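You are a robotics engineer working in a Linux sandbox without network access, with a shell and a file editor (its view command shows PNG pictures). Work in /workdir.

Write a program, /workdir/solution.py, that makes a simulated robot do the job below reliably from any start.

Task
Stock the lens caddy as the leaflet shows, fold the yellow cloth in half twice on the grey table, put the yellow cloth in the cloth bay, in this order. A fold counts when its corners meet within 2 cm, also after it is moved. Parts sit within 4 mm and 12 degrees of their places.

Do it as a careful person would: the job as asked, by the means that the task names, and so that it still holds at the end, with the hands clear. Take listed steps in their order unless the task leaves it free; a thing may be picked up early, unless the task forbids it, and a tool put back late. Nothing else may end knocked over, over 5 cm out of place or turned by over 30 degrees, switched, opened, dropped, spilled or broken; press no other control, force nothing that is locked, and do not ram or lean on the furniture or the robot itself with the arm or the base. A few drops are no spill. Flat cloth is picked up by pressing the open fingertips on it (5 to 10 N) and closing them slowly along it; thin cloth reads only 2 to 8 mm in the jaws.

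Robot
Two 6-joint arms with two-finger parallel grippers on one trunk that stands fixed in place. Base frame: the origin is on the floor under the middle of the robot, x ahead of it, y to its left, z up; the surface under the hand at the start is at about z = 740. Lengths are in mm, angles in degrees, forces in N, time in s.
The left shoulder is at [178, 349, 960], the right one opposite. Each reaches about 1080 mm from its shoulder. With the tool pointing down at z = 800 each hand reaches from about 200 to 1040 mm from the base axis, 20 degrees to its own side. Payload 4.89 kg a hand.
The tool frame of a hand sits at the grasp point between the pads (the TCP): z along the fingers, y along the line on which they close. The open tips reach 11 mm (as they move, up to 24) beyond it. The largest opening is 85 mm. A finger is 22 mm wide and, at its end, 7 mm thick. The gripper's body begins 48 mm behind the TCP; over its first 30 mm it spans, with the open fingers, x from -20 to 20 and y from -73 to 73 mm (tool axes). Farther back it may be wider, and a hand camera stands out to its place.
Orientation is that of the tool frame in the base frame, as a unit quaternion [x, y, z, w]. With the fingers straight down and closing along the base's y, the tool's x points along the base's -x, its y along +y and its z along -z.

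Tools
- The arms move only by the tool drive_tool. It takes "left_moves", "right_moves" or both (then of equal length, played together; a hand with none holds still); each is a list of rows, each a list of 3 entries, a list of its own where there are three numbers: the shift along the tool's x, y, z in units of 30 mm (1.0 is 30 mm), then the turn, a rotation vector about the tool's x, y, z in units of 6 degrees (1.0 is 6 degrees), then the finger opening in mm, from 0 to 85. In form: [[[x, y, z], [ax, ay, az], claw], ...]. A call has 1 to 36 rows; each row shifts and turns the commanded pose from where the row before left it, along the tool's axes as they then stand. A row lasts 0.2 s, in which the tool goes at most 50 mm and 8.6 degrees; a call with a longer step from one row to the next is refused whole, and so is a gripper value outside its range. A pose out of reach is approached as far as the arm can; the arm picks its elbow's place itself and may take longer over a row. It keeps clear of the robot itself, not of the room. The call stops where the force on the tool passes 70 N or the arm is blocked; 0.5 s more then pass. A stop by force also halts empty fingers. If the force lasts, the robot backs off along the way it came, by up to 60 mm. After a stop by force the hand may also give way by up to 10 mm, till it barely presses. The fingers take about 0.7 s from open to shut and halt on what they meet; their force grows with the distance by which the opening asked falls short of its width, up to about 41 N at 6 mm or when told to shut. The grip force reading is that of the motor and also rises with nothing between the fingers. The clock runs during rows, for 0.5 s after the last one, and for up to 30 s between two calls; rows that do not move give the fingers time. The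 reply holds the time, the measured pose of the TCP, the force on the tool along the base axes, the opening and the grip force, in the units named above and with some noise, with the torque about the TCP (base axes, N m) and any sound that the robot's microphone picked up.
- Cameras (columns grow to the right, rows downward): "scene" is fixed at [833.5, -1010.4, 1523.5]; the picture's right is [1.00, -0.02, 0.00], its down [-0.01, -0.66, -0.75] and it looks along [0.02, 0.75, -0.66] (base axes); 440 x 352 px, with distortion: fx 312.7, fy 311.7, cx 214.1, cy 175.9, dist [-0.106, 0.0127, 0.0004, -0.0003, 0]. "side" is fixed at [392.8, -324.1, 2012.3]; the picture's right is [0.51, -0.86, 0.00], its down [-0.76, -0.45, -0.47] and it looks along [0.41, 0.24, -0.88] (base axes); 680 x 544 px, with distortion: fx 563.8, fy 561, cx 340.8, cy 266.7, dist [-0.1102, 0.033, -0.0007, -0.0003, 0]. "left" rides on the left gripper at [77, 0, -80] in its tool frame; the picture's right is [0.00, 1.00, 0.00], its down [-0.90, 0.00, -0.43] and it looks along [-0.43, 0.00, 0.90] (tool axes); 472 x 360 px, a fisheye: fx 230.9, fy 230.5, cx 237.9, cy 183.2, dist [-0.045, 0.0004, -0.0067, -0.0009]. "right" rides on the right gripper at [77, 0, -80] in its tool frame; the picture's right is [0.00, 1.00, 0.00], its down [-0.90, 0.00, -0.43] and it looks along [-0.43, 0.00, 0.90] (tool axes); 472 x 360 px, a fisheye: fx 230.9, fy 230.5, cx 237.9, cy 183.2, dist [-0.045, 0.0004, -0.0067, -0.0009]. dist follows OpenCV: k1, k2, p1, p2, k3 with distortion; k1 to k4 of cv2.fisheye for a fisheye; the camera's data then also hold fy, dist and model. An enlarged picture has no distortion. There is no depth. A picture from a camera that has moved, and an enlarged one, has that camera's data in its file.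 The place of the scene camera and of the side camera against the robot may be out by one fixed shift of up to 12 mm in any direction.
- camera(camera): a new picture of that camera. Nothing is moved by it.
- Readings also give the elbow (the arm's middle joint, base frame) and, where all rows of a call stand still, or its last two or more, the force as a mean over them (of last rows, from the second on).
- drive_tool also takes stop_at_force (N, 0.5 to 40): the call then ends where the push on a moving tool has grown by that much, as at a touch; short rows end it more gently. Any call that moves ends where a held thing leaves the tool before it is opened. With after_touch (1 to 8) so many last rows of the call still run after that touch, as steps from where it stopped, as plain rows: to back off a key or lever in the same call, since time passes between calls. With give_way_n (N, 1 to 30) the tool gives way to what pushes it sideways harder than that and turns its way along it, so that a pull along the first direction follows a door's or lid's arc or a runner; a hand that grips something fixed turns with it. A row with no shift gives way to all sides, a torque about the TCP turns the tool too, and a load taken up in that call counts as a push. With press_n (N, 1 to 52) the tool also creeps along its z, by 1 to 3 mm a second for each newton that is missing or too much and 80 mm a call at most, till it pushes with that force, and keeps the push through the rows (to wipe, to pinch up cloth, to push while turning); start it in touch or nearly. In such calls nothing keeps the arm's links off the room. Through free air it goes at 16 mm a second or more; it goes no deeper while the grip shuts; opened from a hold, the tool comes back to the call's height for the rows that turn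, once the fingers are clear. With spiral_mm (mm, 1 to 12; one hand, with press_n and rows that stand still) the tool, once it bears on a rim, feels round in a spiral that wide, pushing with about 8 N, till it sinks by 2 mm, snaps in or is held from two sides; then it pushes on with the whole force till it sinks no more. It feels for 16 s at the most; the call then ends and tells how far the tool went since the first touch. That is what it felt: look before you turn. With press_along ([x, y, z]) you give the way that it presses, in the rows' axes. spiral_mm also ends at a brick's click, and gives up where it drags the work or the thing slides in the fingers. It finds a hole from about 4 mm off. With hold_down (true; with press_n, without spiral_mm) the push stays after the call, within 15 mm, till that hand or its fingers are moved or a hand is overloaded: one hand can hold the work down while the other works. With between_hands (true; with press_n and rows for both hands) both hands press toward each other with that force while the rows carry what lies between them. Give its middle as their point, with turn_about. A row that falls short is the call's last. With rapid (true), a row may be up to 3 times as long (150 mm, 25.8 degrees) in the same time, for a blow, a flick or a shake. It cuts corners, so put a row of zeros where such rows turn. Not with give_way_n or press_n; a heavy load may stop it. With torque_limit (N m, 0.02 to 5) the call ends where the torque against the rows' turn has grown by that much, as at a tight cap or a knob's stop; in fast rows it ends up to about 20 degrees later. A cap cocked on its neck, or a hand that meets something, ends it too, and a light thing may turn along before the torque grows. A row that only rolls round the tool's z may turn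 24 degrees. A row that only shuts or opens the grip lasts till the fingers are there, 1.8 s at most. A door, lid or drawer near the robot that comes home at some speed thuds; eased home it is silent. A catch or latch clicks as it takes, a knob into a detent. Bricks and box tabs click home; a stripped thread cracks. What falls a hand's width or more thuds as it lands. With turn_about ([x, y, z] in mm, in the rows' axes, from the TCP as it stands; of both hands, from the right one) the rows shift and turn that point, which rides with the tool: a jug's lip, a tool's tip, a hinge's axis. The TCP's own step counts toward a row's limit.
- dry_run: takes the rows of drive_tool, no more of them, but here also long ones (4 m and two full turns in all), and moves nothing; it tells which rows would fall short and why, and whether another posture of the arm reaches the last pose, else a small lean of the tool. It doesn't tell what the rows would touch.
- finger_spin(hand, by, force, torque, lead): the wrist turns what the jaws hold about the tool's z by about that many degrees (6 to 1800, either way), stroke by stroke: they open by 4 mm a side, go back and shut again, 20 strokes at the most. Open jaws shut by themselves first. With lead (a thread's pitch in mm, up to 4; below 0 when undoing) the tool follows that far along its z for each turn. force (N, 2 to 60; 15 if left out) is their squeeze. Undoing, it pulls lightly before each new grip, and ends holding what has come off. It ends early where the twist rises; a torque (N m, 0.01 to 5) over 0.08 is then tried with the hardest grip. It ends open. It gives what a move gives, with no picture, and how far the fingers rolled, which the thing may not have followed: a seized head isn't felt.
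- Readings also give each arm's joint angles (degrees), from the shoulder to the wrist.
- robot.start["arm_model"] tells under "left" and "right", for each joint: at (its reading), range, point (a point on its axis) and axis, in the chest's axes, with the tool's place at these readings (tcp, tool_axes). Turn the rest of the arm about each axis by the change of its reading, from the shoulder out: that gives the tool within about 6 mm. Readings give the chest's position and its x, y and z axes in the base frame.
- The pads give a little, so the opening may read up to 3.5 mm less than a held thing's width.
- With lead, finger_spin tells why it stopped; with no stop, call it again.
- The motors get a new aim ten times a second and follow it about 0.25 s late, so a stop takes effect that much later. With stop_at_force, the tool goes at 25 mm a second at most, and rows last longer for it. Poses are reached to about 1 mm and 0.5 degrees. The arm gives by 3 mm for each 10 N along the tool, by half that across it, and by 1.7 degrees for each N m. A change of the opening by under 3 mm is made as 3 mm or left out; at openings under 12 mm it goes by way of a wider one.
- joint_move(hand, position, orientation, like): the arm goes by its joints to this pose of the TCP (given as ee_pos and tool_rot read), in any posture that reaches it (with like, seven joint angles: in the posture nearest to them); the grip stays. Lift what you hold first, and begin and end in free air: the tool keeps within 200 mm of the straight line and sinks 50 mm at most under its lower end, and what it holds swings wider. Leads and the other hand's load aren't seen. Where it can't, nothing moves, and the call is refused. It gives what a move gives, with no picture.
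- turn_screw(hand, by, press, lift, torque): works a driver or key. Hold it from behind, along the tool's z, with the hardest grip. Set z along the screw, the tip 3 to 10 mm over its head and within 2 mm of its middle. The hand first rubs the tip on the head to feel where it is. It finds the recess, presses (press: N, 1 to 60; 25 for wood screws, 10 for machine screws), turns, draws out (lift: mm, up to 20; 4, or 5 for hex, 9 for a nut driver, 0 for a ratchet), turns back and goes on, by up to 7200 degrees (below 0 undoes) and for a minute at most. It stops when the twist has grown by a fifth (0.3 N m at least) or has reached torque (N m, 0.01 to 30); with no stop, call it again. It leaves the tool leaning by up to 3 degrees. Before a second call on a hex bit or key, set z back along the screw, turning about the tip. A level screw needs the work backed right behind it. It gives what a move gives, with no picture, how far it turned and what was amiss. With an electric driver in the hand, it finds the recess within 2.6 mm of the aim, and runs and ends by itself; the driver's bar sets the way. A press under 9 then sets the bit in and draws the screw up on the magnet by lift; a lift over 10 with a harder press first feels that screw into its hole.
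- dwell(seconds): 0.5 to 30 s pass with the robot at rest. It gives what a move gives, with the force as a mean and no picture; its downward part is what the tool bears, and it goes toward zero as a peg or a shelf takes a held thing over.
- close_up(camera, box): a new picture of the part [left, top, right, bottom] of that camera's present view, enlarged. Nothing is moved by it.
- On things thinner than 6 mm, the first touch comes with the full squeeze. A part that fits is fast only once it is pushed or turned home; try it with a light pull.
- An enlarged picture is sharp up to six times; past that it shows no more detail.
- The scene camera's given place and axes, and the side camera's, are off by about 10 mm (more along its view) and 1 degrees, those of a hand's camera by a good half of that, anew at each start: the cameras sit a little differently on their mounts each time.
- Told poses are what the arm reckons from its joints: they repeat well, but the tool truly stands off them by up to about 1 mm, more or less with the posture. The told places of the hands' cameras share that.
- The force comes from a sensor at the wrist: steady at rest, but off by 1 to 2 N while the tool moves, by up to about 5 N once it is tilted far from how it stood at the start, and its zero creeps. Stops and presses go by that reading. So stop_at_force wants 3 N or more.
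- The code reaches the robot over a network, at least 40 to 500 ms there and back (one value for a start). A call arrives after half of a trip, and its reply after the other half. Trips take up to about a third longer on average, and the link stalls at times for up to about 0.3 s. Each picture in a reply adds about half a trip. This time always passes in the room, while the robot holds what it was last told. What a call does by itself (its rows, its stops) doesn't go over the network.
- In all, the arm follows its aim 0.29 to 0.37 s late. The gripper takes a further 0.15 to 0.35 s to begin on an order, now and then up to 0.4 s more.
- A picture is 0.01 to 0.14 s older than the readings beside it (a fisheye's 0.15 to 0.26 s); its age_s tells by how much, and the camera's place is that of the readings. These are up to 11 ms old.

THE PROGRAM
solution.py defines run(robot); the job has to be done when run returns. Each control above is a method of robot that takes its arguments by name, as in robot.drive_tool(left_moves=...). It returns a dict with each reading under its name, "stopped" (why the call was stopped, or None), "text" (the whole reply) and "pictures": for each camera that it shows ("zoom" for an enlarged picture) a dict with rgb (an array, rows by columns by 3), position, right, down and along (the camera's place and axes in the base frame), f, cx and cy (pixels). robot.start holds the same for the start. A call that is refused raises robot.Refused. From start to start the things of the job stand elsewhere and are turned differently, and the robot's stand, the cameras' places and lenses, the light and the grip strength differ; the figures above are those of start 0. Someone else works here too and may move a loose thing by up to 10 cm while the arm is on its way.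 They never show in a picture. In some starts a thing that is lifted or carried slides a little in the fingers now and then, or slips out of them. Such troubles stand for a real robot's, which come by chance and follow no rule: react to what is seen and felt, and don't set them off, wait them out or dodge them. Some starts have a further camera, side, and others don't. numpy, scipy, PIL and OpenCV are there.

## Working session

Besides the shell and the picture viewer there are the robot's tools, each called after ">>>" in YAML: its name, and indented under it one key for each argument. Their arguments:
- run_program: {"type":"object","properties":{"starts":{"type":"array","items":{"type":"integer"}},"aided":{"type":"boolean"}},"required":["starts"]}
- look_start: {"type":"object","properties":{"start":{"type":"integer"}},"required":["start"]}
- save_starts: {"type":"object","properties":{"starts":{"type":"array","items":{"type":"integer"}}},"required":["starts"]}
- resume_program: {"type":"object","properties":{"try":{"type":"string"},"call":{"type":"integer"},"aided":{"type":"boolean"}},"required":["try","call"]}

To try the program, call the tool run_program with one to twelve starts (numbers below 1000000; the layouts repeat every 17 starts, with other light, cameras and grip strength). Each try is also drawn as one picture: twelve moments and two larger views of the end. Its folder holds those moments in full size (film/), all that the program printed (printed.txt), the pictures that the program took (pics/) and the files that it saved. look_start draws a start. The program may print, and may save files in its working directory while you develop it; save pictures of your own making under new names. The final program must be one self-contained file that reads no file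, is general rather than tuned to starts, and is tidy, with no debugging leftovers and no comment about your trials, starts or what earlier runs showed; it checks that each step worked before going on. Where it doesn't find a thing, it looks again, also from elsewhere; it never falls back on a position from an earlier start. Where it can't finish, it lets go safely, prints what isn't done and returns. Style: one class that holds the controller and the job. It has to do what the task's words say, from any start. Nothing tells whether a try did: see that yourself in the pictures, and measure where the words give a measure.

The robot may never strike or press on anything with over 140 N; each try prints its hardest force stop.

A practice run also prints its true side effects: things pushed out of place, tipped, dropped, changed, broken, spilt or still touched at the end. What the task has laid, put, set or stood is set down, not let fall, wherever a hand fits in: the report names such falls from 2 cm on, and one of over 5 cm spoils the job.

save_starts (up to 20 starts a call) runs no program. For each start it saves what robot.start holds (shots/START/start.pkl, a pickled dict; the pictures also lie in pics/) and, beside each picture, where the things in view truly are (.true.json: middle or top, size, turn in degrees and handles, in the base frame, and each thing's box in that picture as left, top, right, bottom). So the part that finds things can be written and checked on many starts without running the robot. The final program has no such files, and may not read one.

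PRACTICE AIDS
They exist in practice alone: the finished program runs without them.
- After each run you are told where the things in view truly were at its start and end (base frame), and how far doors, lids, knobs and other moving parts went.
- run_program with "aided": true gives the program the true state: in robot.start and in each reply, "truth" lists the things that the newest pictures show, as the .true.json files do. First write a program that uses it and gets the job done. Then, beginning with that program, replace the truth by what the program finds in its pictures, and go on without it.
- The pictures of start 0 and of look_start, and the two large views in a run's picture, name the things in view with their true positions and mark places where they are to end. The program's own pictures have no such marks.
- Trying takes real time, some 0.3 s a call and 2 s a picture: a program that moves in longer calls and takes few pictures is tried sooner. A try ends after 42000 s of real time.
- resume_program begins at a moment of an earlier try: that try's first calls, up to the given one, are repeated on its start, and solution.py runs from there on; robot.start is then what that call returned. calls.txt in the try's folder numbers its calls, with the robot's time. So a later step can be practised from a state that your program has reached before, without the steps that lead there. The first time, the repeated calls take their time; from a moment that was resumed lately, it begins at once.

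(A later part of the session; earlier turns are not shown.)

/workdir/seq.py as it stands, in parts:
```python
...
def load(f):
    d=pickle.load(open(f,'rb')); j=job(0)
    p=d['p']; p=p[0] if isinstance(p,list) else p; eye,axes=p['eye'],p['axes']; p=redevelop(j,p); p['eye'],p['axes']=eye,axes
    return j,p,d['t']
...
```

```bash
cd /workdir && cat src/70_spread.py src/75_fold.py
```

```text
    # ------------------------------------------------------- spreading the cloth

    @staticmethod
    def footprint(*corners):
        """Points all over a shape that is symmetric about the x axis, from the corners of one half."""
        return np.array([[x, share * y, 0] for first, second in zip(corners, corners[1:])
                         for x, y in np.linspace(first, second, 6) for share in np.linspace(-1, 1, 7)])

    def holds_on(self, cloth, released):
        """Places by which the cloth could be taken up, one or two each, and how much they promise; the best first."""
        corners = self.vertices(cloth)
        for corner in corners:
            corner["trust"] = self.dev_trust(cloth, corner)
            corner["used"] = any(np.linalg.norm(place[:2] - corner["place"]) < 60 for place in released)
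        holds = [(0.12 + 0.3 * corner["trust"] - abs(corner["angle"] - 70) / 600 - 0.3 * corner["used"], [corner["place"]])
                 for corner in corners]
        ends = [(corner, dict(place=end, trust=0.0, clean=0.0, used=False)) for corner in corners for end in corner["ends"]]
        for one, other in [*combinations(corners, 2), *ends]:
            span = np.linalg.norm(one["place"] - other["place"])
            straight = np.abs(self.mapped(cloth, "depth", np.linspace(one["place"], other["place"], 20))).max() < 16
            value = 0.2 * (one["trust"] + other["trust"]) + 0.15 * (one["clean"] + other["clean"])
            value += 0.25 * min(1.0, span / (CLOTH - 15)) - 0.6 * (one["used"] and other["used"])
            if span < 1.14 * CLOTH:
                value += 0.3 * one["trust"] * other["trust"] + 0.12 * straight
            if span > 135:
                holds.append((value, [one["place"], other["place"]]))
        self.note("corners", *[(c["place"].round().tolist(), int(c["angle"]), round(float(c["clean"]), 1), round(float(c["trust"]), 1)) for c in corners])
        return sorted(((value + self.chance.normal(0, 0.04), places) for value, places in holds), key=lambda hold: -hold[0])

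    def plan_hold(self, cloth, places):
        """The cost of pinching these places, the poses, and the heading behind which the cloth trails."""
        middle = np.mean(places, 0)
        way = self.unit(middle - cloth["middle"][:2])
        if len(places) == 1:
            choices = [{"right": places[0]}, {"left": places[0]}]
        else:
            line = self.unit(places[0] - places[1])
            way = way - (way @ line) * line
            choices = [dict(zip(HANDS, order)) for order in (places, places[::-1])
                       if (order[0] - order[1]) @ [0, 1] > -0.3 * np.linalg.norm(order[0] - order[1])]
        plans = []
        for choice in choices:
            options = {hand: self.corner_options(hand, cloth, place, -way) for hand, place in choice.items()}
            cost, poses = self.easiest(options, (0, HOVER))
            if len(choice) > 1:
                cost += abs(self.wrap(self.heading(choice["left"] - choice["right"]) - 100)) / 4
            plans.append((cost + 30 * ("right" not in choice), poses, self.heading(way)))
        return min(plans, key=lambda plan: plan[0])

    def off_line(self, heading, wanted):
        """How far the line from the right hand to the left would be from a wanted one, at this heading."""
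        return abs(heading + self.wrap(90 * self.pinched["left"]["side"] + self.facing, 90) - self.facing - wanted)

    def shake_out(self, cloth, released):
        """Takes the cloth up by its best corners and lays it out anew.

        Returns the place near which it then lies, and those at which the fingers have left it.
        """
        best, poses = -np.inf, None
        for value, places in self.holds_on(cloth, released):
            if value > best + 0.02:
                cost, *plan = self.plan_hold(cloth, places)
                self.note("hold", value, cost, *[place.round() for place in places])
                if value - cost / 400 > best:
                    best, (poses, heading), anchor = value - cost / 400, plan, np.mean(places, 0)
        if poses is None:
            raise self.Unfinished("the cloth lies out of reach")
        laid = False
        if self.pinch(cloth, poses, heading, PINCH, anchor if len(poses) > 1 else None):
            middle, span = self.hold()
            self.cl("taken")
            over = np.r_[(middle[:2] + cloth["middle"][:2]) / 2, TABLE_Z + 1.2 * CLOTH]
            if len(poses) == 1:
                laid = (self.bring((over, heading, 0), step=30.0)
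                        and self.lay(1.3 * CLOTH, 20, lambda heading: abs(self.wrap(heading + 90)) / 3))
            else:
                square = min(heading + np.arange(-180, 181, 5), key=lambda heading: self.off_line(heading, 90))
                laid = (self.bring((over - 100 * UP, heading, span), (over, square, span), step=30.0, rest=3)
                        and self.stretch(1.36 * CLOTH) and self.dev_hang()
                        and self.lay(CLOTH, self.hold()[1] / 2 + 25, lambda heading: self.off_line(heading, 90) / 3))
        if not self.pinched:
            return cloth["middle"], []
        self.note("laid", laid, *[self.width(hand) for hand in self.pinched])
        released = [self.tips(hand) for hand in self.pinched]
        return self.unpinch(True) - self.turn(self.facing).apply([120 * laid, 0, 0]), released

    def rectangle(self, cloth):
        """The middle and the half sides, as vectors, of the least rectangle round the cloth; the short side first."""
        corners = cv2.boxPoints(cv2.minAreaRect(cloth["outline"].astype(np.float32))).astype(float)
        return corners.mean(0), *sorted([(corners[1] - corners[0]) / 2, (corners[2] - corners[1]) / 2], key=np.linalg.norm)

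    def quadrangle(self, cloth):
        """The cloth's four outermost points in turn, beginning with the ends of a long side."""
        _, short, long = (self.unit(way) for way in self.rectangle(cloth))
        reach = cloth["outline"] @ np.array([short - long, short + long, long - short, -long - short]).T
        return np.array([cloth["outline"][far > far.max() - 1.5].mean(0) for far in reach.T])

    def flaw(self, cloth):
        """By how many mm the cloth misses lying flat and square."""
        corners = self.quadrangle(cloth)
        sides = np.linalg.norm(corners - np.roll(corners, 1, 0), axis=1)
        diagonals = np.linalg.norm(corners[:2] - corners[2:], axis=1)
        bows = np.abs(self.mapped(cloth, "depth", np.linspace(corners, np.roll(corners, 1, 0), 20)))
        self.note("flaw", sides.round(), diagonals.round(), bows.max(0).round(), cloth["area"], np.percentile(cloth["height"][cloth["depth"] > 5], [10, 50, 90, 99]))
        return max(np.abs(sides - CLOTH).max(), np.abs(diagonals - 2 ** 0.5 * CLOTH).max() / 1.4, bows.max())

    # ------------------------------------------------- folding it and stowing it

    def plan_edge(self, corners, back):
        """The cost and the poses of taking an edge by its two corners; back is the way from it into the cloth."""
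        plans = []
        for left, right in (corners, corners[::-1]):
            line = self.unit(left - right)
            options = {hand: self.ridge_options(hand, corner + CORNER_GRIP @ [back, -SIDE[hand] * line], back, PINCH)
                       for hand, corner in zip(HANDS, (left, right))}
            cost, poses = self.easiest(options, (0, HOVER)) if line[1] > -0.3 else (np.inf, None)
            plans.append((cost + abs(self.wrap(self.heading(line) - 90)) / 6, poses))
        return min(plans, key=lambda plan: plan[0])

    def free_corners(self, beyond):
        """The corners of the cloth on the table, at least so far ahead of the hands, from right to left; or None."""
        turn, corners = self.turn(self.facing), []
        for hand in sorted(self.pinched, key=lambda hand: self.pinched[hand]["side"]):
            local = self.plane((beyond, -70), (220, 90), 1.0, 0) * [1, self.pinched[hand]["side"], 1]
            grid = np.r_[self.tips(hand)[:2], TABLE_Z + 2] + turn.apply(local.reshape(-1, 3)).reshape(local.shape)
            picture = self.look(hand)
            mask = self.cloth_mask(picture, self.project(picture, grid), 300)
            if mask is None:
                return None
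            ahead, aside = np.nonzero(mask)
            far = ahead + aside >= (ahead + aside).max() - 2
            corners.append(grid[ahead[far], aside[far], :2].mean(0))
            self.note("free", picture=picture, marks=np.r_[corners[-1], TABLE_Z + 2])
        self.dev_free(corners)
        return np.array(corners) if abs(np.linalg.norm(corners[0] - corners[1]) - CLOTH) < 40 else None

    def over_corners(self, beyond, steps, **options):
        """Looks for the free corners and takes the held ones through steps, ahead and up, from where they would meet."""
        corners = self.free_corners(beyond)
        if corners is None:
            return False
        heading = self.wrap(self.heading(corners[1] - corners[0]) - 90, self.facing)
        way, span = self.turn(heading).apply([1, 0, 0]), self.hold()[1]
        return self.bring(*[(np.r_[corners.mean(0), TABLE_Z + up] + (ahead - CORNER_GRIP[0]) * way, heading, span)
                            for ahead, up in steps], **options)

    def fold_over(self, cloth):
        """Folds the flat cloth in half. Returns the place near which it lies, and the way to its open side or None.

        It is lifted by the corners of one edge, its free half is laid out on the table,
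        and the held corners are brought forward onto the free ones.
        """
        plans, quadrangle = [], self.quadrangle(cloth)
        for corners in np.stack([quadrangle, np.roll(quadrangle, 1, 0)], 1):
            back = self.unit(corners[0] - corners[1])[::-1] * [1, -1]
            back *= np.sign(back @ (cloth["middle"][:2] - corners[0]))
            plans.append((*self.plan_edge(corners, back), corners, back))
        _, poses, corners, back = min(plans, key=lambda plan: plan[0])
        self.note("fold plan", [p[0] for p in plans], *(poses or {}).values())
        folded = False
        if poses is not None and self.pinch(cloth, poses, self.heading(-back), PINCH, corners.mean(0) + CORNER_GRIP[0] * back):
            middle, span = self.hold()
            half = CLOTH / 2
            arm = half - CORNER_GRIP[0]
            path = [(half + 65, half + arm + 15), (half + 25, half + arm - 10), (15, arm + 12), (-20, arm + 5), (0.25 * arm, 0.95 * arm), (arm, 14)]
            stations = self.plan_lay(self.footprint((45, half + 5), (-half - 10, half + 5)),
                                     [(ahead - arm, up) for ahead, up in path], span,
                                     lambda heading: self.off_line(heading, 90) / 3)
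            peel = [(middle + np.r_[aback * back, up], self.facing, span) for aback, up in ((100, 130), (130, half + arm + 10))]
            self.cl("taken")
            folded = (stations is not None and self.bring(*peel, stations[0], step=28.0, rest=8) and self.dev_hang()
                      and self.bring(*stations[1:5], step=16.0, rest=2)
                      and self.over_corners(35, [(-0.25 * arm, 0.65 * arm), (6, 26)], step=12.0, rest=2)
                      and self.over_corners(-25, [(5, 19), (0, 10)], step=6.0))
            self.cl("placed")
        if not self.pinched:
            return cloth["middle"], None
        way = self.turn(self.facing).apply([1, 0, 0])
        return self.unpinch(True) - 50 * way, way[:2] if folded else None

    def halve(self, cloth, places, line, opening, half):
        """Folds the cloth by lifting it along the line of the fold and laying both halves out together.

        Returns the place near which it then lies, and the way to its new fold or None.
        """
        middle, depth = np.mean(places, 0), half - opening / 2
        if len(places) > 1:
            choices = [dict(zip(HANDS, sorted(places, key=lambda place: -place[1])))]
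        else:
            choices = [{"right": middle}, {"left": middle}]
        plans = [self.easiest({hand: self.ridge_options(hand, place, middle - place if len(places) > 1 else line, opening)
                               for hand, place in choice.items()}, (0, HOVER, depth + 25)) for choice in choices]
        poses = min(plans, key=lambda plan: plan[0])[1]
        way = np.array([line[1], -line[0], 0])
        self.note("halve", [plan[0] for plan in plans], *(poses or {}).values(), way)
        folded = False
        if poses is not None and self.pinch(cloth, poses, self.heading(way), opening):
            middle, span = self.hold()
            self.cl("taken")
            path = ((0, depth + 25), (-depth / 2 - 50, depth + 20), (depth / 2 - 25, 30), (depth / 2, 12))
            plans = [([(np.r_[middle[:2], TABLE_Z + up] + ahead * way, self.facing, span) for ahead, up in path], way)
                     for way in (way, -way)]
            stations, way = min(plans, key=lambda plan: sum(self.stance(*station)[0] for station in plan[0]) + 3 * plan[1][0])
            folded = (self.bring(*stations[:2], step=14.0, rest=4) and self.dev_hang()
                      and self.bring(*stations[2:], step=12.0, rest=2))
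            self.cl("placed")
        if not self.pinched:
            return cloth["middle"], None
        return self.unpinch(False) - depth / 2 * way, way[:2] if folded else None

    def fold_across(self, cloth):
        """Folds the flat cloth in half by the middles of two opposite edges."""
        corners = self.quadrangle(cloth)
        middles = (corners + np.roll(corners, 1, 0)) / 2
        ends = max(middles[::2], middles[1::2], key=lambda ends: abs(ends[0, 1] - ends[1, 1]))
        line = self.unit(ends[0] - ends[1])
        near, way = self.halve(cloth, [ends[0] - 22 * line, ends[1] + 22 * line], line, 40.0, CLOTH / 2)
        return near, None if way is None else -way

    def fold_again(self, cloth, open_side, inset):
        """Folds the strip in half, by a place midway between the corners of its open side."""
        corners = self.quadrangle(cloth)
        corners = max(corners[:2], corners[2:], key=lambda side: side.mean(0) @ open_side)
        line = self.unit(corners[0] - corners[1])[::-1] * [1, -1]
        line *= -np.sign(line @ open_side)
        return self.halve(cloth, [corners.mean(0) + inset * line], line, 60.0, np.linalg.norm(corners[0] - corners[1]) / 2)

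    def stow(self, cloth, fold_side):
        """Takes the folded cloth by its last fold and lays it into the bay; tells whether it got there."""
        opening = 55.0
        middle, short, long = self.rectangle(cloth)
        out = max(short, -short, long, -long, key=lambda side: self.unit(side) @ fold_side)
        way = self.unit(out)
        place = middle + out - (opening / 2 - 10) * way
        options = [option for ridge in (1, -1) for option in self.ridge_options(WORKER, place, ridge * way[::-1] * [1, -1], opening)]
        poses = self.easiest({WORKER: options}, (0, HOVER))[1]
        stowed = False
        if poses is not None and self.pinch(cloth, poses, self.heading(way), opening, middle):
            self.cl("taken")
            start = np.r_[self.hold()[0][:2], TABLE_Z]
            depth = (start[:2] - middle + out) @ way
            lift = [(start + np.r_[-back * depth * way, up], self.facing, 0) for back, up in ((0.3, 0.7 * depth), (0.5, depth + 120))]
            path = ((0, depth + 116), (0, depth + 14), (30, depth - 10), (0.75 * depth + 5, 0.45 * depth), (depth + 6, 12))
            plans = []
            for heading in self.wrap(self.heading(self.caddy[1].apply([1, 0, 0])) + np.arange(0, 360, 90), self.facing):
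                stations = [(self.in_caddy(BAY_MIDDLE) + self.turn(heading).apply([ahead - 66, 0, up]), heading, 0) for ahead, up in path]
                plans.append((sum(self.stance(*station)[0] for station in stations) / 3 + abs(heading - self.facing) / 20, stations))
            stations = min(plans, key=lambda plan: plan[0])[1]
            self.note("bay plans", [plan[0] for plan in plans], depth)
            stowed = (self.bring(*lift, step=14.0) and self.dev_hang() and self.bring(stations[0], step=25.0, rest=5)
                      and self.bring(*stations[1:], step=10.0, rest=2))
        if self.pinched:
            self.unpinch(False)
        return stowed
```

```bash
cd /workdir && cat src/dev.py e13.py cx.py
```

```text
    # DEV ONLY
    logf = None
    count = 0
    def note(self, *a, picture=None, shape=None, body=None, image=None, marks=None):
        import time
        if Job.logf is None:
            Job.logf = open("log.txt", "w"); Job.t0 = time.time()
        def f(x):
            if isinstance(x, (float, np.floating)): return "%.2f" % x
            if isinstance(x, np.ndarray): return str(np.round(x.astype(float), 1).tolist()).replace(" ", "")
            return str(x)
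        tag = ""
        if picture is not None or image is not None:
            Job.count += 1; tag = "n%03d" % Job.count
            im = image if image is not None else picture["rgb"].copy()
            im = np.ascontiguousarray(im)
            if shape is not None and body is not None:
                pts, _, _ = shape(picture, body)
                for u in self.project(picture, body[0] + body[1].apply(pts)):
                    if np.abs(u).max() < 5000: cv2.circle(im, (int(u[0] * 16), int(u[1] * 16)), 10, (255, 0, 255), -1, cv2.LINE_AA, 4)
            if marks is not None:
                for u in self.project(picture, np.asarray(marks, float).reshape(-1, 3)):
                    if np.abs(u).max() < 5000: cv2.circle(im, (int(u[0]), int(u[1])), 3, (255, 0, 0), 1)
            cv2.imwrite(tag + "_" + str(a[0]).replace(" ", "_")[:20] + ".jpg", im[..., ::-1], [1, 92])
        print("%5.0f %6.1f c%d" % (time.time() - Job.t0, self.now["time_s"], getattr(self.robot, "calls", 0)), tag, *map(f, a), file=Job.logf, flush=True)
    def keep(self, name, data):
        import pickle
        def slim(x):
            if isinstance(x, dict): return {k: slim(v) for k, v in x.items() if k not in ("tone", "hsv", "open") and not isinstance(k, tuple)}
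            if isinstance(x, (list, tuple)): return [slim(v) for v in x]
            return x
        Job.count += 1
        pickle.dump(slim(data), open("k%03d_%s.pkl" % (Job.count, name), "wb"))
    def truth(self, name):
        return getattr(self.robot, "seen", {}).get(name)


class Counted:
    def __init__(s, r):
        s.r, s.calls, s.start, s.Refused, s.seen = r, 0, r.start, r.Refused, {}
        s.take(r.start)
    def take(s, out):
        for t in out.get("truth") or []: s.seen[t["name"]] = t
    def __getattr__(s, k):
        def call(**kw):
            s.calls += 1; out = getattr(s.r, k)(**kw); s.take(out); return out
        return call



def _cl(s, tag=''):
    c = s.truth('yellow cloth')
    if not c: return None
    q = np.array(c['own_corners'])
    s.note('CL', tag, q.astype(int).tolist(), c['top_z'], c['lies_open'], 'sides', np.linalg.norm(q - np.roll(q, 1, 0), axis=1).round(), 'diag', np.linalg.norm(q[:2] - q[2:], axis=1).round())
    return q
def _shot(s, tag, centre, size=420, cams=('scene', 'side')):
    for cam in cams:
        c = s.robot.start['pictures'].get(cam)
        if c is None: continue
        c = s.mounted(c, np.zeros(6)); u = s.project(c, np.array(centre, float)); k = size / 2 * c['f'] / np.linalg.norm(centre - c['eye'])
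        H, W = c['rgb'].shape[:2]
        try: r = s.robot.close_up(camera=cam, box=[int(max(0, u[0] - k)), int(max(0, u[1] - k)), int(min(W, u[0] + k)), int(min(H, u[1] + k))])
        except s.robot.Refused: continue
        s.note(tag + '_' + cam, image=r['pictures']['zoom']['rgb'])
def _hang(s): s.cl('hang'); s.note('widths', s.width('left'), s.width('right')); s.shot('hang', s.hold()[0] - 100 * UP, 380, ('scene',)); return True
Job.cl, Job.shot, Job.dev_hang, Job.dev_laid = _cl, _shot, _hang, lambda s: s.cl('laid')
def _setup(s):
    tb = s.truth('grey table'); tc = np.array(tb.get('top', tb.get('centre')))[:2]
    s.table = np.array([tc - [242, 585], tc + [242, 585]]); cd = s.truth('lens caddy')
    s.caddy = np.r_[cd['centre'][:2], TABLE_Z], s.turn(cd['yaw'])
    s.parts = {n: (np.r_[s.truth(n)['centre'][:2], TABLE_Z], Rotation.identity()) for n in PARTS if s.truth(n)}
    def taken(g):
        t = (g[..., 0] > tc[0] + 47) & (g[..., 1] < tc[1] - 160) & (g[..., 0] < tc[0] + 242) & (g[..., 1] > tc[1] - 585)
        return t
    s.map_room(taken, lambda p: np.minimum(265, (p[:, 0] - tc[0] - 40) * 1.5))
    g = s.plane(s.table[0] - 200, s.table[1] + 200, 4.0, TABLE_Z)
    for n, (f, _) in s.parts.items(): s.free = np.minimum(s.free, np.linalg.norm(g - f, axis=-1) - PARTS[n]['hole'][2] - 10)
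Job.dev_setup = _setup
def _tq(s): return np.array(s.truth('yellow cloth')['own_corners'], float)
def _shake(s, way, amp, n, rows=1):
    out = {}
    for h in s.pinched:
        d = s.attitude(s.pose(h)).inv().apply(np.array(way, float) * amp) / 30
        row = lambda k: [(k * d / rows).tolist(), [0, 0, 0], 0.0]
        out[h] = [row(.5)] * rows + ([row(-1)] * rows + [row(1)] * rows) * n + [row(-.5)] * rows + [row(0)] * 6
    s.drive(out, rapid=True)
def _flip(s):
    s.facing += 180; s.pinched = {h: (-side, tw - 180, p) for h, (side, tw, p) in s.pinched.items()}
def _view(s, tag):
    c = s.see_cloth(np.array(s.truth('yellow cloth')['centre'])); return c, s.cl('STATE ' + tag)
Job.tq, Job.dev_shake, Job.dev_flip, Job.view = _tq, _shake, _flip, _view
KEEP = 'pinched facing opening mount skews grey table caddy parts stocked free clutter heap'.split()
def _save(s, **more):
    s.now = s.robot.dwell(seconds=0.5)
    import pickle
    pickle.dump({**{k: getattr(s, k) for k in KEEP}, **more}, open('state_%.1f.pkl' % s.now['time_s'], 'wb')); s.note('SAVED')
def _load(s):
    import pickle, glob
    fs = sorted(f for dt in (0, -.1, -.2, -.3, -.4, -.5, -.6, -.7, -.8, -.9, -1.0) for f in glob.glob('/workdir/runs/*_start%d/state_%.1f.pkl' % (s.S, s.robot.t0 + dt)))
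    if not fs: return False
    for k, v in pickle.load(open(fs[-1], 'rb')).items(): setattr(s, k, v)
    s.note('LOADED', fs[-1]); return True
Job.save, Job.load = _save, _load
def _free(s, corners):
    q = s.cl('look'); s.note('free corners', *corners, 'err', *[(q[np.linalg.norm(q[:, :2] - c, axis=1).argmin()] - np.r_[c, 740]) for c in corners])
Job.dev_free = _free
Job.dev_tag = ''
def _trust(s, cloth, corner):
    return float(np.interp(np.linalg.norm(s.tq()[:, :2] - corner['place'], axis=1).min(), [15, 35], [1, 0]))
Job.dev_trust = _trust
def _pairs(s, tag):
    q = s.tq(); d = np.linalg.norm(q[:, None] - q, axis=-1)
    s.note('PAIRS', tag, 'ab %d cd %d | ad %d bc %d | ac %d bd %d' % (d[0, 1], d[2, 3], d[0, 3], d[1, 2], d[0, 2], d[1, 3]))
Job.pairs = _pairs
def see(s, near, tag):
    s.dev_tag = tag
    cloth = s.see_cloth(near) or s.see_cloth(np.array(s.truth('yellow cloth')['centre'], float))
    if cloth is None: raise s.Unfinished('lost')
    s.cl('STATE ' + tag); return cloth
def main(s):
    s.dev_setup(); s.park('left'); s.calibrate('right'); s.park('right'); s.calibrate('left')
    near, released, n, cycle = np.array(s.truth('yellow cloth')['centre'], float), [], 0, 0
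    LIMIT = 560
    while s.now['time_s'] < LIMIT:
        cloth = see(s, near, 's%d' % n); f = s.flaw(cloth); s.note('FLAW', n, f)
        if f > 14 + 1.5 * n:
            near, released = s.shake_out(cloth, released); n += 1; continue
        s.save(near=near); v = (s.S + cycle) % 2; cycle += 1; n = 0; released = []
        near, side = s.fold_across(cloth) if v else s.fold_over(cloth)
        if side is None: s.note('FOLD1 FAILED'); continue
        cloth = see(s, near, 'f1'); s.pairs('fold1 V%d' % (1 + v)); s.save(near=near, side=side)
        inset = (45, 60)[(s.S // 2) % 2]
        near, side = s.fold_again(cloth, side, inset)
        if side is None: s.note('FOLD2 FAILED'); continue
        cloth = see(s, near, 'f2'); s.pairs('fold2 inset %d' % inset); s.save(near=near, side=side)
        if s.now['time_s'] > LIMIT - 230:
            ok = s.stow(cloth, side); see(s, s.in_caddy(BAY_MIDDLE), 'bay'); s.pairs('stowed %s' % ok); return
        near, released = s.shake_out(cloth, [])

def run(robot):
    import os, re, pickle, json, glob
    r = Counted(robot)
    m = re.search(r'start(\d+)', os.getcwd()); S = int(m.group(1)) if m else -1
    resumed = 'arm_model' not in robot.start or robot.start.get('time_s', 0) > 1
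    if resumed:
        now = robot.start; r.t0 = now.get('time_s', 0)
        if S < 0:
            S = FORCE_START
        r.start = pickle.load(open('/workdir/shots/%d/start.pkl' % (S % 17), 'rb'))
        seen = {}
        for f in glob.glob('/workdir/shots/%d/pics/*.true.json' % (S % 17)):
            for t in json.load(open(f))['things']: seen[t['name']] = t
        r.seen = {**seen, **r.seen}
    s = Job(r); s.S = S; s.resumed = resumed
    if resumed:
        s.now = now if 'left_ee_pos' in now else r.dwell(seconds=0.5)
        s.opening = {h: (0.0 if s.width(h) < 12 else float(min(85, round(s.width(h))))) for h in HANDS}
    s.note('cwd', os.getcwd(), resumed, list(robot.start)[:8])
    try: main(s)
    except Job.Unfinished as e: s.note('UNFINISHED', e)
    except Exception as e:
        import traceback; s.note('CRASH', traceback.format_exc())
FORCE_START = 2
```

View /workdir/start0/pics/000_side.png

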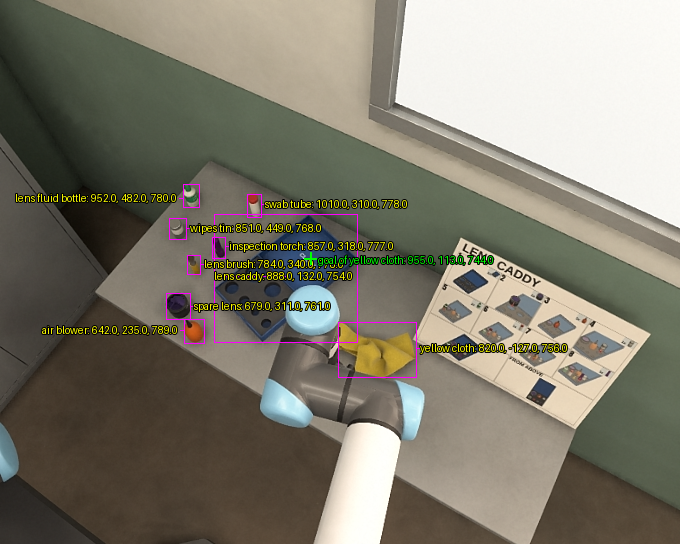

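```bash
cd /workdir && cat src/20_camera.py && cat seq.py v.py lg.sh mock.py ed.py && python3 - <<'E'
import json
d=json.load(open('shots/0/pics/000_side.true.json'))
for t in d['things']:
    if 'cloth' in t['name']: print(t)
print([k for k in d])
E
```

```text
    # ----------------------------------------------------------------- cameras

    @staticmethod
    def project(picture, points):
        """The pixels at which a picture shows these points."""
        seen = (np.asarray(points, float) - picture["eye"]) @ picture["axes"]
        if picture.get("model") == "fisheye":
            aside = np.maximum(np.hypot(seen[..., 0], seen[..., 1]), 1e-9)
            angle = np.minimum(np.arctan2(aside, seen[..., 2]), 1.4)
            scale = angle * np.polyval(np.r_[picture["dist"][::-1], 1.0], angle ** 2) / aside
        else:
            scale = 1 / np.maximum(seen[..., 2], 1e-3)
        focal = np.array([picture["f"], picture.get("fy", picture["f"])])
        return seen[..., :2] * scale[..., None] * focal + [picture["cx"], picture["cy"]]

    @staticmethod
    def sample(image, pixels, outside=0.0):
        """The image's values at these pixels."""
        flat = np.clip(pixels.reshape(-1, 2), -9, 9999).astype(np.float32)
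        grid = np.resize(flat, (len(flat) // 1000 + 1, 1000, 2))
        values = cv2.remap(np.asarray(image, np.float32), grid, None, cv2.INTER_LINEAR,
                           borderValue=(outside,) * 4)
        return values.reshape(-1, *image.shape[2:])[:len(flat)].reshape(*pixels.shape[:-1], *image.shape[2:])

    @staticmethod
    def mounted(picture, mount):
        """The picture with its camera put right by the mount's shift and turn."""
        u, _, v = np.linalg.svd(np.array([picture["right"], picture["down"], picture["along"]]).T)
        axes = u @ v
        return dict(picture, eye=picture["position"] + axes @ mount[:3],
                    axes=axes @ Rotation.from_rotvec(mount[3:], degrees=True).as_matrix())

    def camera_at(self, hand, pose):
        """The hand's camera, without a picture, as it stands at a pose."""
        rotation = self.attitude(pose)
        told = {key: rotation.apply(self.lens[hand][key]) for key in ("position", "right", "down", "along")}
        told["position"] += pose[:3]
        return self.mounted({**self.lens[hand], **told}, self.mount[hand])

    def look(self, hand, points=None):
        """A new picture from a hand's camera, enlarged to the points if any are given."""
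        pose = self.pose(hand)
        box = None
        if points is not None:
            pixels = self.project(self.camera_at(hand, pose), points).reshape(-1, 2)
            low = np.maximum(pixels.min(0) - 3, 0)
            high = np.minimum(pixels.max(0) + 3, self.lens[hand]["rgb"].shape[1::-1])
            if 20 < (high - low).min() and (high - low).max() < 300:
                box = [int(edge) for edge in np.r_[low, high]]
        if box:
            picture = self.robot.close_up(camera=hand, box=box)["pictures"]["zoom"]
        else:
            picture = self.robot.camera(camera=hand)["pictures"][hand]
        return self.develop(hand, picture, pose, self.width(hand))

    def develop(self, hand, picture, pose, opening):
        """Adds to a picture its true camera, what the fingers hide, and colours set by the table's grey."""
        self.skews[hand].append(picture["position"] - pose[:3] - self.attitude(pose).apply(CAMERA_PLACE))
        position = picture["position"] - np.median(self.skews[hand], 0)
        picture = self.mounted(dict(picture, hand=hand, position=position, opening=opening), self.mount[hand])
        rgb = picture["rgb"].astype(np.float32)
        hidden = np.zeros(rgb.shape[:2], np.uint8)
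        if picture.get("model") == "fisheye":
            rows, columns = np.indices(hidden.shape)
            hidden[np.hypot(columns - picture["cx"], rows - picture["cy"]) > 0.99 * picture["f"]] = 1
        margin = 1.5 if self.mount[hand].any() else 6.0
        boxes = self.hand_boxes(opening)[:9]
        boxes[3, 0, 1], boxes[7, 1, 1] = max(boxes[3, 0, 1], 10), min(boxes[7, 1, 1], -10)
        boxes[8, 1, 2] = -55
        for low, high in boxes:
            corners = np.stack(np.meshgrid(*np.linspace(low - margin, high + margin, 4).T), -1).reshape(-1, 3)
            pixels = self.project(picture, pose[:3] + self.attitude(pose).apply(corners))
            cv2.fillConvexPoly(hidden, cv2.convexHull(np.clip(pixels, -3000, 3000).astype(np.int32)), 1)
        picture["open"] = 1.0 - hidden
        shown = rgb[hidden == 0]
        grey = shown[(np.ptp(shown, axis=1) < 0.2 * shown.max(1)) & (shown @ [1, -1.84, 1] > 0) & (shown.max(1) < 250)]
        if len(grey) > 500:
            grey = grey[grey.sum(1) > 0.6 * np.percentile(grey.sum(1), 90)]
            self.grey[hand] = np.maximum(np.median(grey, 0), 30)
        picture["tone"] = cv2.GaussianBlur(rgb, (0, 0), 0.7) / self.grey[hand].astype(np.float32)
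        picture["hsv"] = cv2.cvtColor(picture["tone"], cv2.COLOR_RGB2HSV)
        return picture

    def coloured(self, picture, colour):
        """Which pixels show this colour; a speck is a small patch of greys that stands out."""
        hue, saturation, value = np.moveaxis(picture["hsv"], -1, 0)
        if colour in COLOURS:
            first, last, pale, dark = COLOURS[colour]
            return ((hue - first) % 360 < last - first) & (saturation > pale) & (value > dark)
        if colour == "black":
            return value < 0.47
        if colour == "dusky":
            return (value < 0.34) | self.coloured(picture, "violet")
        if colour == "brown":
            return (value < 0.85) & (saturation < 0.55)
        if colour in ("white", "steel"):
            return (saturation < 0.25) & (value > (0.55 if colour == "white" else 0.25))
        if colour == "speck":
            spread = ndimage.maximum_filter(value, 11) - ndimage.minimum_filter(value, 11)
            return (spread > 0.16) & (ndimage.maximum_filter(saturation, 7) < 0.25)
        return value > -1

    @staticmethod
    def plane(low, high, pitch, z):
        """A level grid of points, indexed by x and then by y."""
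        x, y = np.meshgrid(np.arange(low[0], high[0], pitch), np.arange(low[1], high[1], pitch), indexing="ij")
        return np.stack([x, y, np.full(x.shape, float(z))], -1)

    def share(self, pictures, images, grid):
        """The mean of an image per picture over the pictures that show each grid point, and their count."""
        total, count = np.zeros(grid.shape[:-1]), np.zeros(grid.shape[:-1])
        for picture, image in zip(pictures, images):
            pixels = self.project(picture, grid)
            shown = self.sample(picture["open"], pixels) > 0.99
            total += shown * self.sample(image, pixels)
            count += shown
        return total / np.maximum(count, 1), count

    def viewpoint(self, hand, point, distance, yaw, lean=0.0):
        """The pose at which the camera sees the point from that far, clear of the fingers, or None.

        With no lean the fingers point straight down. The hand leans out as far as reach and wall demand.
        """
        point = np.asarray(point, float)
        yaw = self.wrap(yaw, self.bearing(hand, point))
        out = self.turn(-yaw).apply(self.unit((point - self.shoulder[hand]) * [1, 1, 0]))
        for more in range(0, 55, 5):
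            pose = np.array([0, 0, 0, yaw, lean + more * out[0], more * out[1]], float)
            pose[:3] = point - self.attitude(pose).apply(distance * SIGHT + CAMERA_PLACE)
            if self.fits(hand, pose, 10) and self.corners(pose, 85.0)[:, 2].min() > TABLE_Z + 115:
                return pose
        return None

    # ---------------------------------------------------- fitting known shapes

    def drawn(self, picture, body, points, tangents):
        """Pixels and pixel normals of a body's edge points, and the pixels per mm at each."""
        places = body[0] + body[1].apply(points)
        pixels = self.project(picture, places)
        along = self.unit(self.project(picture, places + 0.5 * body[1].apply(tangents)) - pixels)
        normals = np.stack([along[:, 1], -along[:, 0]], -1)
        across = self.unit(np.cross(body[1].apply(tangents), places - picture["eye"]))
        scale = np.abs(np.sum((self.project(picture, places + across) - pixels) * normals, -1))
        return pixels, normals, np.maximum(scale, 0.1)

    def edge_strength(self, picture, pixels, normals, blur):
        """How clearly, from 0 to 1, the picture has an edge across each normal."""
        key = ("tensor", round(blur, 1))
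        if key not in picture:
            smooth = cv2.GaussianBlur(np.log(picture["tone"] + 0.12), (0, 0), max(0.6, 0.6 * blur))
            dy, dx = np.gradient(smooth, axis=(0, 1))
            tensor = np.stack([(dx * dx).sum(-1), (dx * dy).sum(-1), (dy * dy).sum(-1)], -1)
            picture[key] = cv2.GaussianBlur(tensor, (0, 0), max(0.5, 0.5 * blur)) * (1.5 + blur) ** 2
        xx, xy, yy = np.moveaxis(self.sample(picture[key], pixels), -1, 0)
        across = xx * normals[..., 0] ** 2 + 2 * xy * normals[..., 0] * normals[..., 1] + yy * normals[..., 1] ** 2
        step = np.sqrt(np.maximum(across, 0)) - np.sqrt(np.maximum(xx + yy - across, 0))
        return np.maximum(step, 0) / (np.abs(step) + 0.12)

    def sweep(self, picture, shape, body, shifts, pitch):
        """How well the shape fits the picture at each of these shifts from the body's place."""
        points, tangents, patches = shape(picture, body)
        _, normals, scale = self.drawn(picture, body, points, tangents)
        pixels = self.project(picture, body[0] + shifts[:, None] + body[1].apply(points))
        shown = self.sample(picture["open"], pixels) > 0.99
        strength = self.edge_strength(picture, pixels, normals, 0.5 * pitch * np.median(scale))
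        score = np.where(shown, strength, 0.15).mean(1)
        right = []
        for colour, places in patches.items():
            pixels = self.project(picture, body[0] + shifts[:, None] + body[1].apply(places))
            shown = self.sample(picture["open"], pixels) > 0.99
            right.append(np.where(shown, self.sample(self.coloured(picture, colour), pixels), 0.5).mean(1))
        return score * np.mean(right, 0) ** 2 if right else score

    def search(self, picture, shape, body, span, pitch):
        """The best fit of the shape within span of the body's place, and its score."""
        shifts = self.plane((-span, -span), (span + 0.1, span + 0.1), pitch, 0).reshape(-1, 3)
        scores = self.sweep(picture, shape, body, shifts, pitch)
        return (body[0] + shifts[scores.argmax()], body[1]), scores.max()

    def match(self, picture, shape, body, reach):
        """Pairs the shape's edge points with the nearest clear edges within reach mm of them."""
        points, tangents, _ = shape(picture, body)
        pixels, normals, scale = self.drawn(picture, body, points, tangents)
        offsets = np.linspace(-1, 1, 41) * (reach * scale[:, None] + 1.5)
        line = pixels[:, None] + offsets[..., None] * normals[:, None]
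        aside = normals[:, None, ::-1] * [1, -1]
        strip = sum(self.sample(picture["tone"], line + k * aside) for k in (-1.5, 0, 1.5)) / 3
        slope = np.linalg.norm(ndimage.gaussian_filter1d(strip, 1.5, axis=1, order=1), axis=-1)
        slope /= (strip.mean((1, 2))[:, None] + 0.12) * np.diff(offsets)[:, :1]
        peak = (slope > np.roll(slope, 1, 1)) & (slope >= np.roll(slope, -1, 1))
        peak[:, [0, -1]] = False
        best = (slope * peak * np.exp(-np.linspace(-1.3, 1.3, 41) ** 2)).argmax(1)
        index = np.arange(len(points))
        shown = self.sample(picture["open"], line).min(1) > 0.99
        found = shown & peak[index, best] & (slope[index, best] > 0.03)
        return dict(picture=picture, points=points[found], pixels=line[index, best][found],
                    normals=normals[found] / scale[found, None], shown=shown.sum())

    def solve(self, matches, body, slack, axes=Rotation.identity()):
        """Moves the body, by about slack along and about the axes, onto its matched edges.

        With twelve slacks the camera's mount is fitted too. Returns the body and how
        much of its visible outline lies on edges.
        """
        slack = np.asarray(slack, float)
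        free = slack > 0
        hand = matches[0]["picture"]["hand"]

        def unpack(values):
            change = np.zeros(len(slack))
            change[free] = values * slack[free]
            swing = Rotation.from_rotvec(axes.apply(change[3:6]), degrees=True)
            return (body[0] + axes.apply(change[:3]), swing * body[1]), change[6:]

        def misses(values):
            moved, mount = unpack(values)
            out = []
            for pair in matches:
                picture = self.mounted(pair["picture"], mount) if len(mount) else pair["picture"]
                pixels = self.project(picture, moved[0] + moved[1].apply(pair["points"]).reshape(-1, 3))
                out.append(np.sum((pixels - pair["pixels"]) * pair["normals"], -1))
            return np.concatenate(out + [0.3 * values])

        if sum(len(pair["points"]) for pair in matches) < 12:
            return body, 0.0
        rough = least_squares(misses, np.zeros(free.sum()), loss="soft_l1", f_scale=0.3)
        fine = least_squares(misses, rough.x, loss="cauchy", f_scale=0.3)
        moved, mount = unpack(fine.x)
        if len(mount):
            self.mount[hand] = mount
        pixel = np.concatenate([np.linalg.norm(pair["normals"], axis=-1) for pair in matches])
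        close = np.sum(np.abs(fine.fun[:-free.sum()]) < np.maximum(0.7, pixel))
        return moved, close / sum(pair["shown"] for pair in matches)

    def align(self, picture, shape, body, slack, reaches=(2.5, 1.2), axes=Rotation.identity()):
        """Fits the shape to the picture's edges from close by."""
        quality = 0.0
        for reach in reaches:
            body, quality = self.solve([self.match(picture, shape, body, reach)], body, slack, axes)
        return body, quality

from devlib import *
import re,os
def load(f):
    d=pickle.load(open(f,'rb')); j=job(0)
    p=d['p']; p=p[0] if isinstance(p,list) else p; eye,axes=p['eye'],p['axes']; p=redevelop(j,p); p['eye'],p['axes']=eye,axes
    return j,p,d['t']
def tiles(d,T=220,size=400,sel=None):
    log=open(d+'/log.txt').read(); out=[]
    fs=sorted(glob.glob(d+'/k*_cloth.pkl'))
    parts=re.split(r'CL (?:STATE|FOLD|CARRY)',log)[1:]
    for i,f in enumerate(fs):
        if sel and not sel(i,len(fs)): continue
        j,p,t=load(f); mid=np.r_[t['centre'][:2],742.]
        g=j.plane(mid-size/2,mid+size/2,size/T,742.); im=np.clip(j.sample(p['tone'],j.project(p,g))*175,0,255).astype(np.uint8).copy()
        P=lambda q:tuple(int(round(v)) for v in ((np.array(q[:2])-g[0,0,:2])*T/size)[::-1])
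        for k,q in enumerate(t['own_corners']): cv2.circle(im,P(q),2,(255,0,0),-1); cv2.putText(im,'abcd'[k],P(np.array(q)+[-3,3,0]),0,.4,(200,0,0),1,cv2.LINE_AA)
        if i<len(parts):
            m=re.search(r'pinched (.*)',parts[i])
            if m:
                for h,pose,w in re.findall(r'(left|right) (\[\S*\]) \S* (\S+)',m.group(1)):
                    pose=np.array(eval(pose)); R=j.attitude(pose)
                    for sg in (1,-1): cv2.line(im,P(pose[:3]+R.apply([11,sg*17,23])),P(pose[:3]+R.apply([-11,sg*17,23])),(0,0,255) if h=='left' else (0,130,0),2)
                    cv2.putText(im,w[:3],P(pose[:3]+[6,-14,0]),0,.38,(0,0,0),1,cv2.LINE_AA)
            m=re.search(r'stretched (\d+)',parts[i])
            if m: cv2.putText(im,'s'+m.group(1),(3,T-5),0,.45,(0,0,160),1,cv2.LINE_AA)
        cv2.putText(im,'%s.%d'%(d.split('start')[-1],i),(3,13),0,.45,(0,0,200),1,cv2.LINE_AA); out.append(im)
    return out
if __name__=='__main__':
    run,cols=sys.argv[1],int(sys.argv[2]); ims=[]
    for s in sys.argv[3:]:
        t=tiles(f'runs/{run}_start{s}')[:cols]; ims+=t+[t[0]*0]*(cols-len(t))
    grid(ims,cols)
# v.py RUN_startS cols size : cloth tiles + jpgs in order
from seq import *
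d='runs/'+sys.argv[1]; cols=int(sys.argv[2]); T=int(sys.argv[3]); pat=sys.argv[4] if len(sys.argv)>4 else ''
ts=tiles(d,T,380); fs=sorted(glob.glob(d+'/k*_cloth.pkl')); items=[(os.path.basename(f)[1:4],t) for f,t in zip(fs,ts)]
for f in sorted(glob.glob(d+'/n*.jpg')):
    if not re.search(pat,os.path.basename(f)): continue
    im=cv2.imread(f)[...,::-1]; k=T/max(im.shape); im=cv2.resize(im,None,fx=k,fy=k,interpolation=cv2.INTER_CUBIC)
    cv2.putText(im,os.path.basename(f)[1:-4],(3,13),0,.45,(255,0,0),1,cv2.LINE_AA); items.append((os.path.basename(f)[1:4],im))
grid([i for _,i in sorted(items,key=lambda x:x[0])],cols)
#!/bin/bash
# lg.sh run pattern [width]
for d in /workdir/runs/$1_start*; do echo "== ${d##*/}"; grep -E "$2" $d/log.txt | cut -c14-${3:-150} | sed 's/  */ /g'; done
from devlib import *
import json, time
class Mock:
    Refused=Exception
    def __init__(s,n):
        s.start=dict(pickle.load(open(f'/workdir/shots/{n%17}/start.pkl','rb'))); T={}
        for f in glob.glob(f'/workdir/shots/{n%17}/pics/*.true.json'):
            t=json.load(open(f)); t=t if isinstance(t,list) else t.get('things',t)
            for x in t: T[x['name']]=x
        s.seen=T; s.now=dict(s.start); s.calls=0; s.job=None; s.worst=[99,99,99]
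    def drive_tool(s,**k):
        s.calls+=1; now=dict(s.now,stopped=None,text='')
        n=len(k.get('left_moves') or k['right_moves']); assert 1<=n<=36
        for i in range(n):
            for h in HANDS:
                if h+'_moves' in k:
                    assert len(k[h+'_moves'])==n
                    d,a,g=k[h+'_moves'][i]; assert np.linalg.norm(d)*30<=50 and np.linalg.norm(a)*6<=8.6,(d,a)
                    R=Rotation.from_quat(now[h+'_tool_rot']); now[h+'_ee_pos']=now[h+'_ee_pos']+R.apply(np.array(d)*30.); now[h+'_tool_rot']=(R*Rotation.from_rotvec(np.array(a)*6.,degrees=True)).as_quat(); now[h+'_gripper_width']=max(g,1.5)
            j=s.job; P={h:j.pose_of(h,now[h+'_ee_pos'],Rotation.from_quat(now[h+'_tool_rot'])) for h in HANDS}; B={h:j.limbs(h,P[h]) for h in HANDS}
            s.worst=np.minimum(s.worst,[j.apart(*B.values()),min(j.apart(b,j.clutter) for b in B.values()),min(j.spare_reach(h,P[h]) for h in HANDS)])
            now['time_s']+=.2
            if k.get('stop_at_force')==3.5 and np.linalg.norm(now['left_ee_pos']-now['right_ee_pos'])>225: now['stopped']='force'; break
        now['time_s']+=.8; s.now=now; return now
def mjob(n,verbose=False,stocked=True):
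    r=Mock(n); j=Job(r); r.job=j
    j.note=(lambda *a,**k:print(*[np.round(x,1) if isinstance(x,(float,np.ndarray)) else x for x in a])) if verbose else (lambda *a,**k:None); j.keep=lambda *a,**k:None
    if stocked:
        cd=r.seen['lens caddy']
        for nm,p in PARTS.items(): r.seen[nm]=dict(centre=np.array(cd['centre'])+j.turn(cd['yaw']).apply([*p['hole'][:2],0]))
    j.dev_setup(); j.unshifted=lambda *a:True; j.dev_hang=lambda:True; j.cl=lambda *a:None; j.dev_trust=lambda c,k:1.0; j.park('left'); j.park('right'); r.worst=[99,99,99]
    return j
def synth(j,poly):
    poly=np.array(poly,float)[:,:2]; mid=np.r_[poly.mean(0),742.]; g=j.plane(mid-280,mid+280,1.,742)
    m=np.zeros(g.shape[:2],np.uint8); cv2.fillPoly(m,[np.round(poly-g[0,0,:2])[:,::-1].astype(np.int32)],1); m=m>0
    o=np.concatenate([np.linspace(a,b,int(np.linalg.norm(a-b)),endpoint=False) for a,b in zip(poly,np.roll(poly,-1,0))])
    return dict(origin=g[0,0,:2],depth=ndimage.distance_transform_edt(m)-ndimage.distance_transform_edt(~m),rough=0.*m,height=0.*m,grid=g,outline=o,middle=g[m].mean(0),area=m.sum()/62500,whole=True)

def spy(j):
    u=j.unpinch
    def f(*a): j.last=(j.hold(),j.facing); return u(*a)
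    j.unpinch=f
    def free(beyond):
        if beyond>0: j.fc=j.hold()[0][:2]+j.turn(j.facing).apply([[98,-125,0],[98,125,0]])[:,:2]
        return j.fc
    j.free_corners=free
def laid(j,pts):
    (m,sp),h=j.last; return m[:2]+j.turn(h).apply(np.c_[pts,np.zeros(len(pts))])[:,:2]
if __name__=='__main__':
  for n in map(int,sys.argv[2:]):
    j=mjob(n,sys.argv[1]=='v',sys.argv[1]!='u'); spy(j); t=time.time(); out=[]
    def rep(tag): (m,sp),h=j.last; out.append('%s %s h%d w%s'%(tag,m[:2].astype(int),h,np.array(j.robot.worst).astype(int))); j.robot.worst=[99,99,99]
    c=np.array(j.robot.seen['yellow cloth']['centre'])[:2]
    j.shake_out(synth(j,c+[[0,-120],[35,-80],[35,40],[0,110],[-35,40],[-35,-80]]),[]); rep('a')
    j.shake_out(synth(j,laid(j,[[15,125],[-235,125],[-235,-125],[-100,-125],[15,-60]])),[]); rep('b')
    cl=synth(j,laid(j,[[15,125],[-235,125],[-235,-125],[15,-125]])); assert j.flaw(cl)<4
    if n%2:
        near,side=j.fold_across(cl); rep('V2 %s'%(side is not None)); cl=synth(j,laid(j,[[10,125],[-115,125],[-115,-125],[10,-125]]))
    else:
        near,side=j.fold_over(cl); rep('V1 %s'%(side is not None)); cl=synth(j,laid(j,[[15,125],[-110,125],[-110,-125],[15,-125]]))
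    if side is not None:
      near,side=j.fold_again(cl,side,55); rep('f2 %s'%(side is not None))
      cl=synth(j,laid(j,[[10,62],[-115,62],[-115,-62],[10,-62]]))
      ok=j.stow(cl,side); rep('stow %s'%ok)
    print(n,j.table[0].astype(int),'cpu %d sim %d'%(time.time()-t,j.now['time_s']),*out,sep=' | ',flush=True)
import re
def sub(f,a,b):
    f='/workdir/src/'+f; s=open(f).read(); assert s.count(a)==1,(f,a,s.count(a)); open(f,'w').write(s.replace(a,b))
def cut(name):
    """remove a method from whichever file has it; returns (file, position)"""
    import glob
    for f in glob.glob('/workdir/src/[0-9]*.py'):
        s=open(f).read(); m=re.search(r'(    @staticmethod\n)?    def '+name+r'\(.*?\n\n(?=    (def |@|# -)|\Z)',s,re.S)
        if m: open(f,'w').write(s[:m.start()]+s[m.end():]); return f,m.start()
    raise KeyError(name)
def put(name,text):
    f,i=cut(name); s=open(f).read(); open(f,'w').write(s[:i]+text.strip('\n')+'\n\n'+s[i:])
{'name': 'yellow cloth', 'centre': [820.0, -127.0, 756.0], 'corners': [[799.0, -12.0, 742.0], [818.0, -235.0, 774.0], [911.0, -201.0, 741.0], [799.0, -12.0, 742.0]], 'top_z': 787.0, 'own_corners': [[799.0, -12.0, 742.0], [812.0, -98.0, 741.0], [911.0, -201.0, 741.0], [759.0, -139.0, 741.0]], 'lies_open': 0.26, 'box': [338, 322, 416, 377]}
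{'name': 'cloth bay', 'top': [955.0, 113.0, 744.0], 'size': [174.0, 170.0], 'yaw': -106.0}
['time_s', 'things']
```

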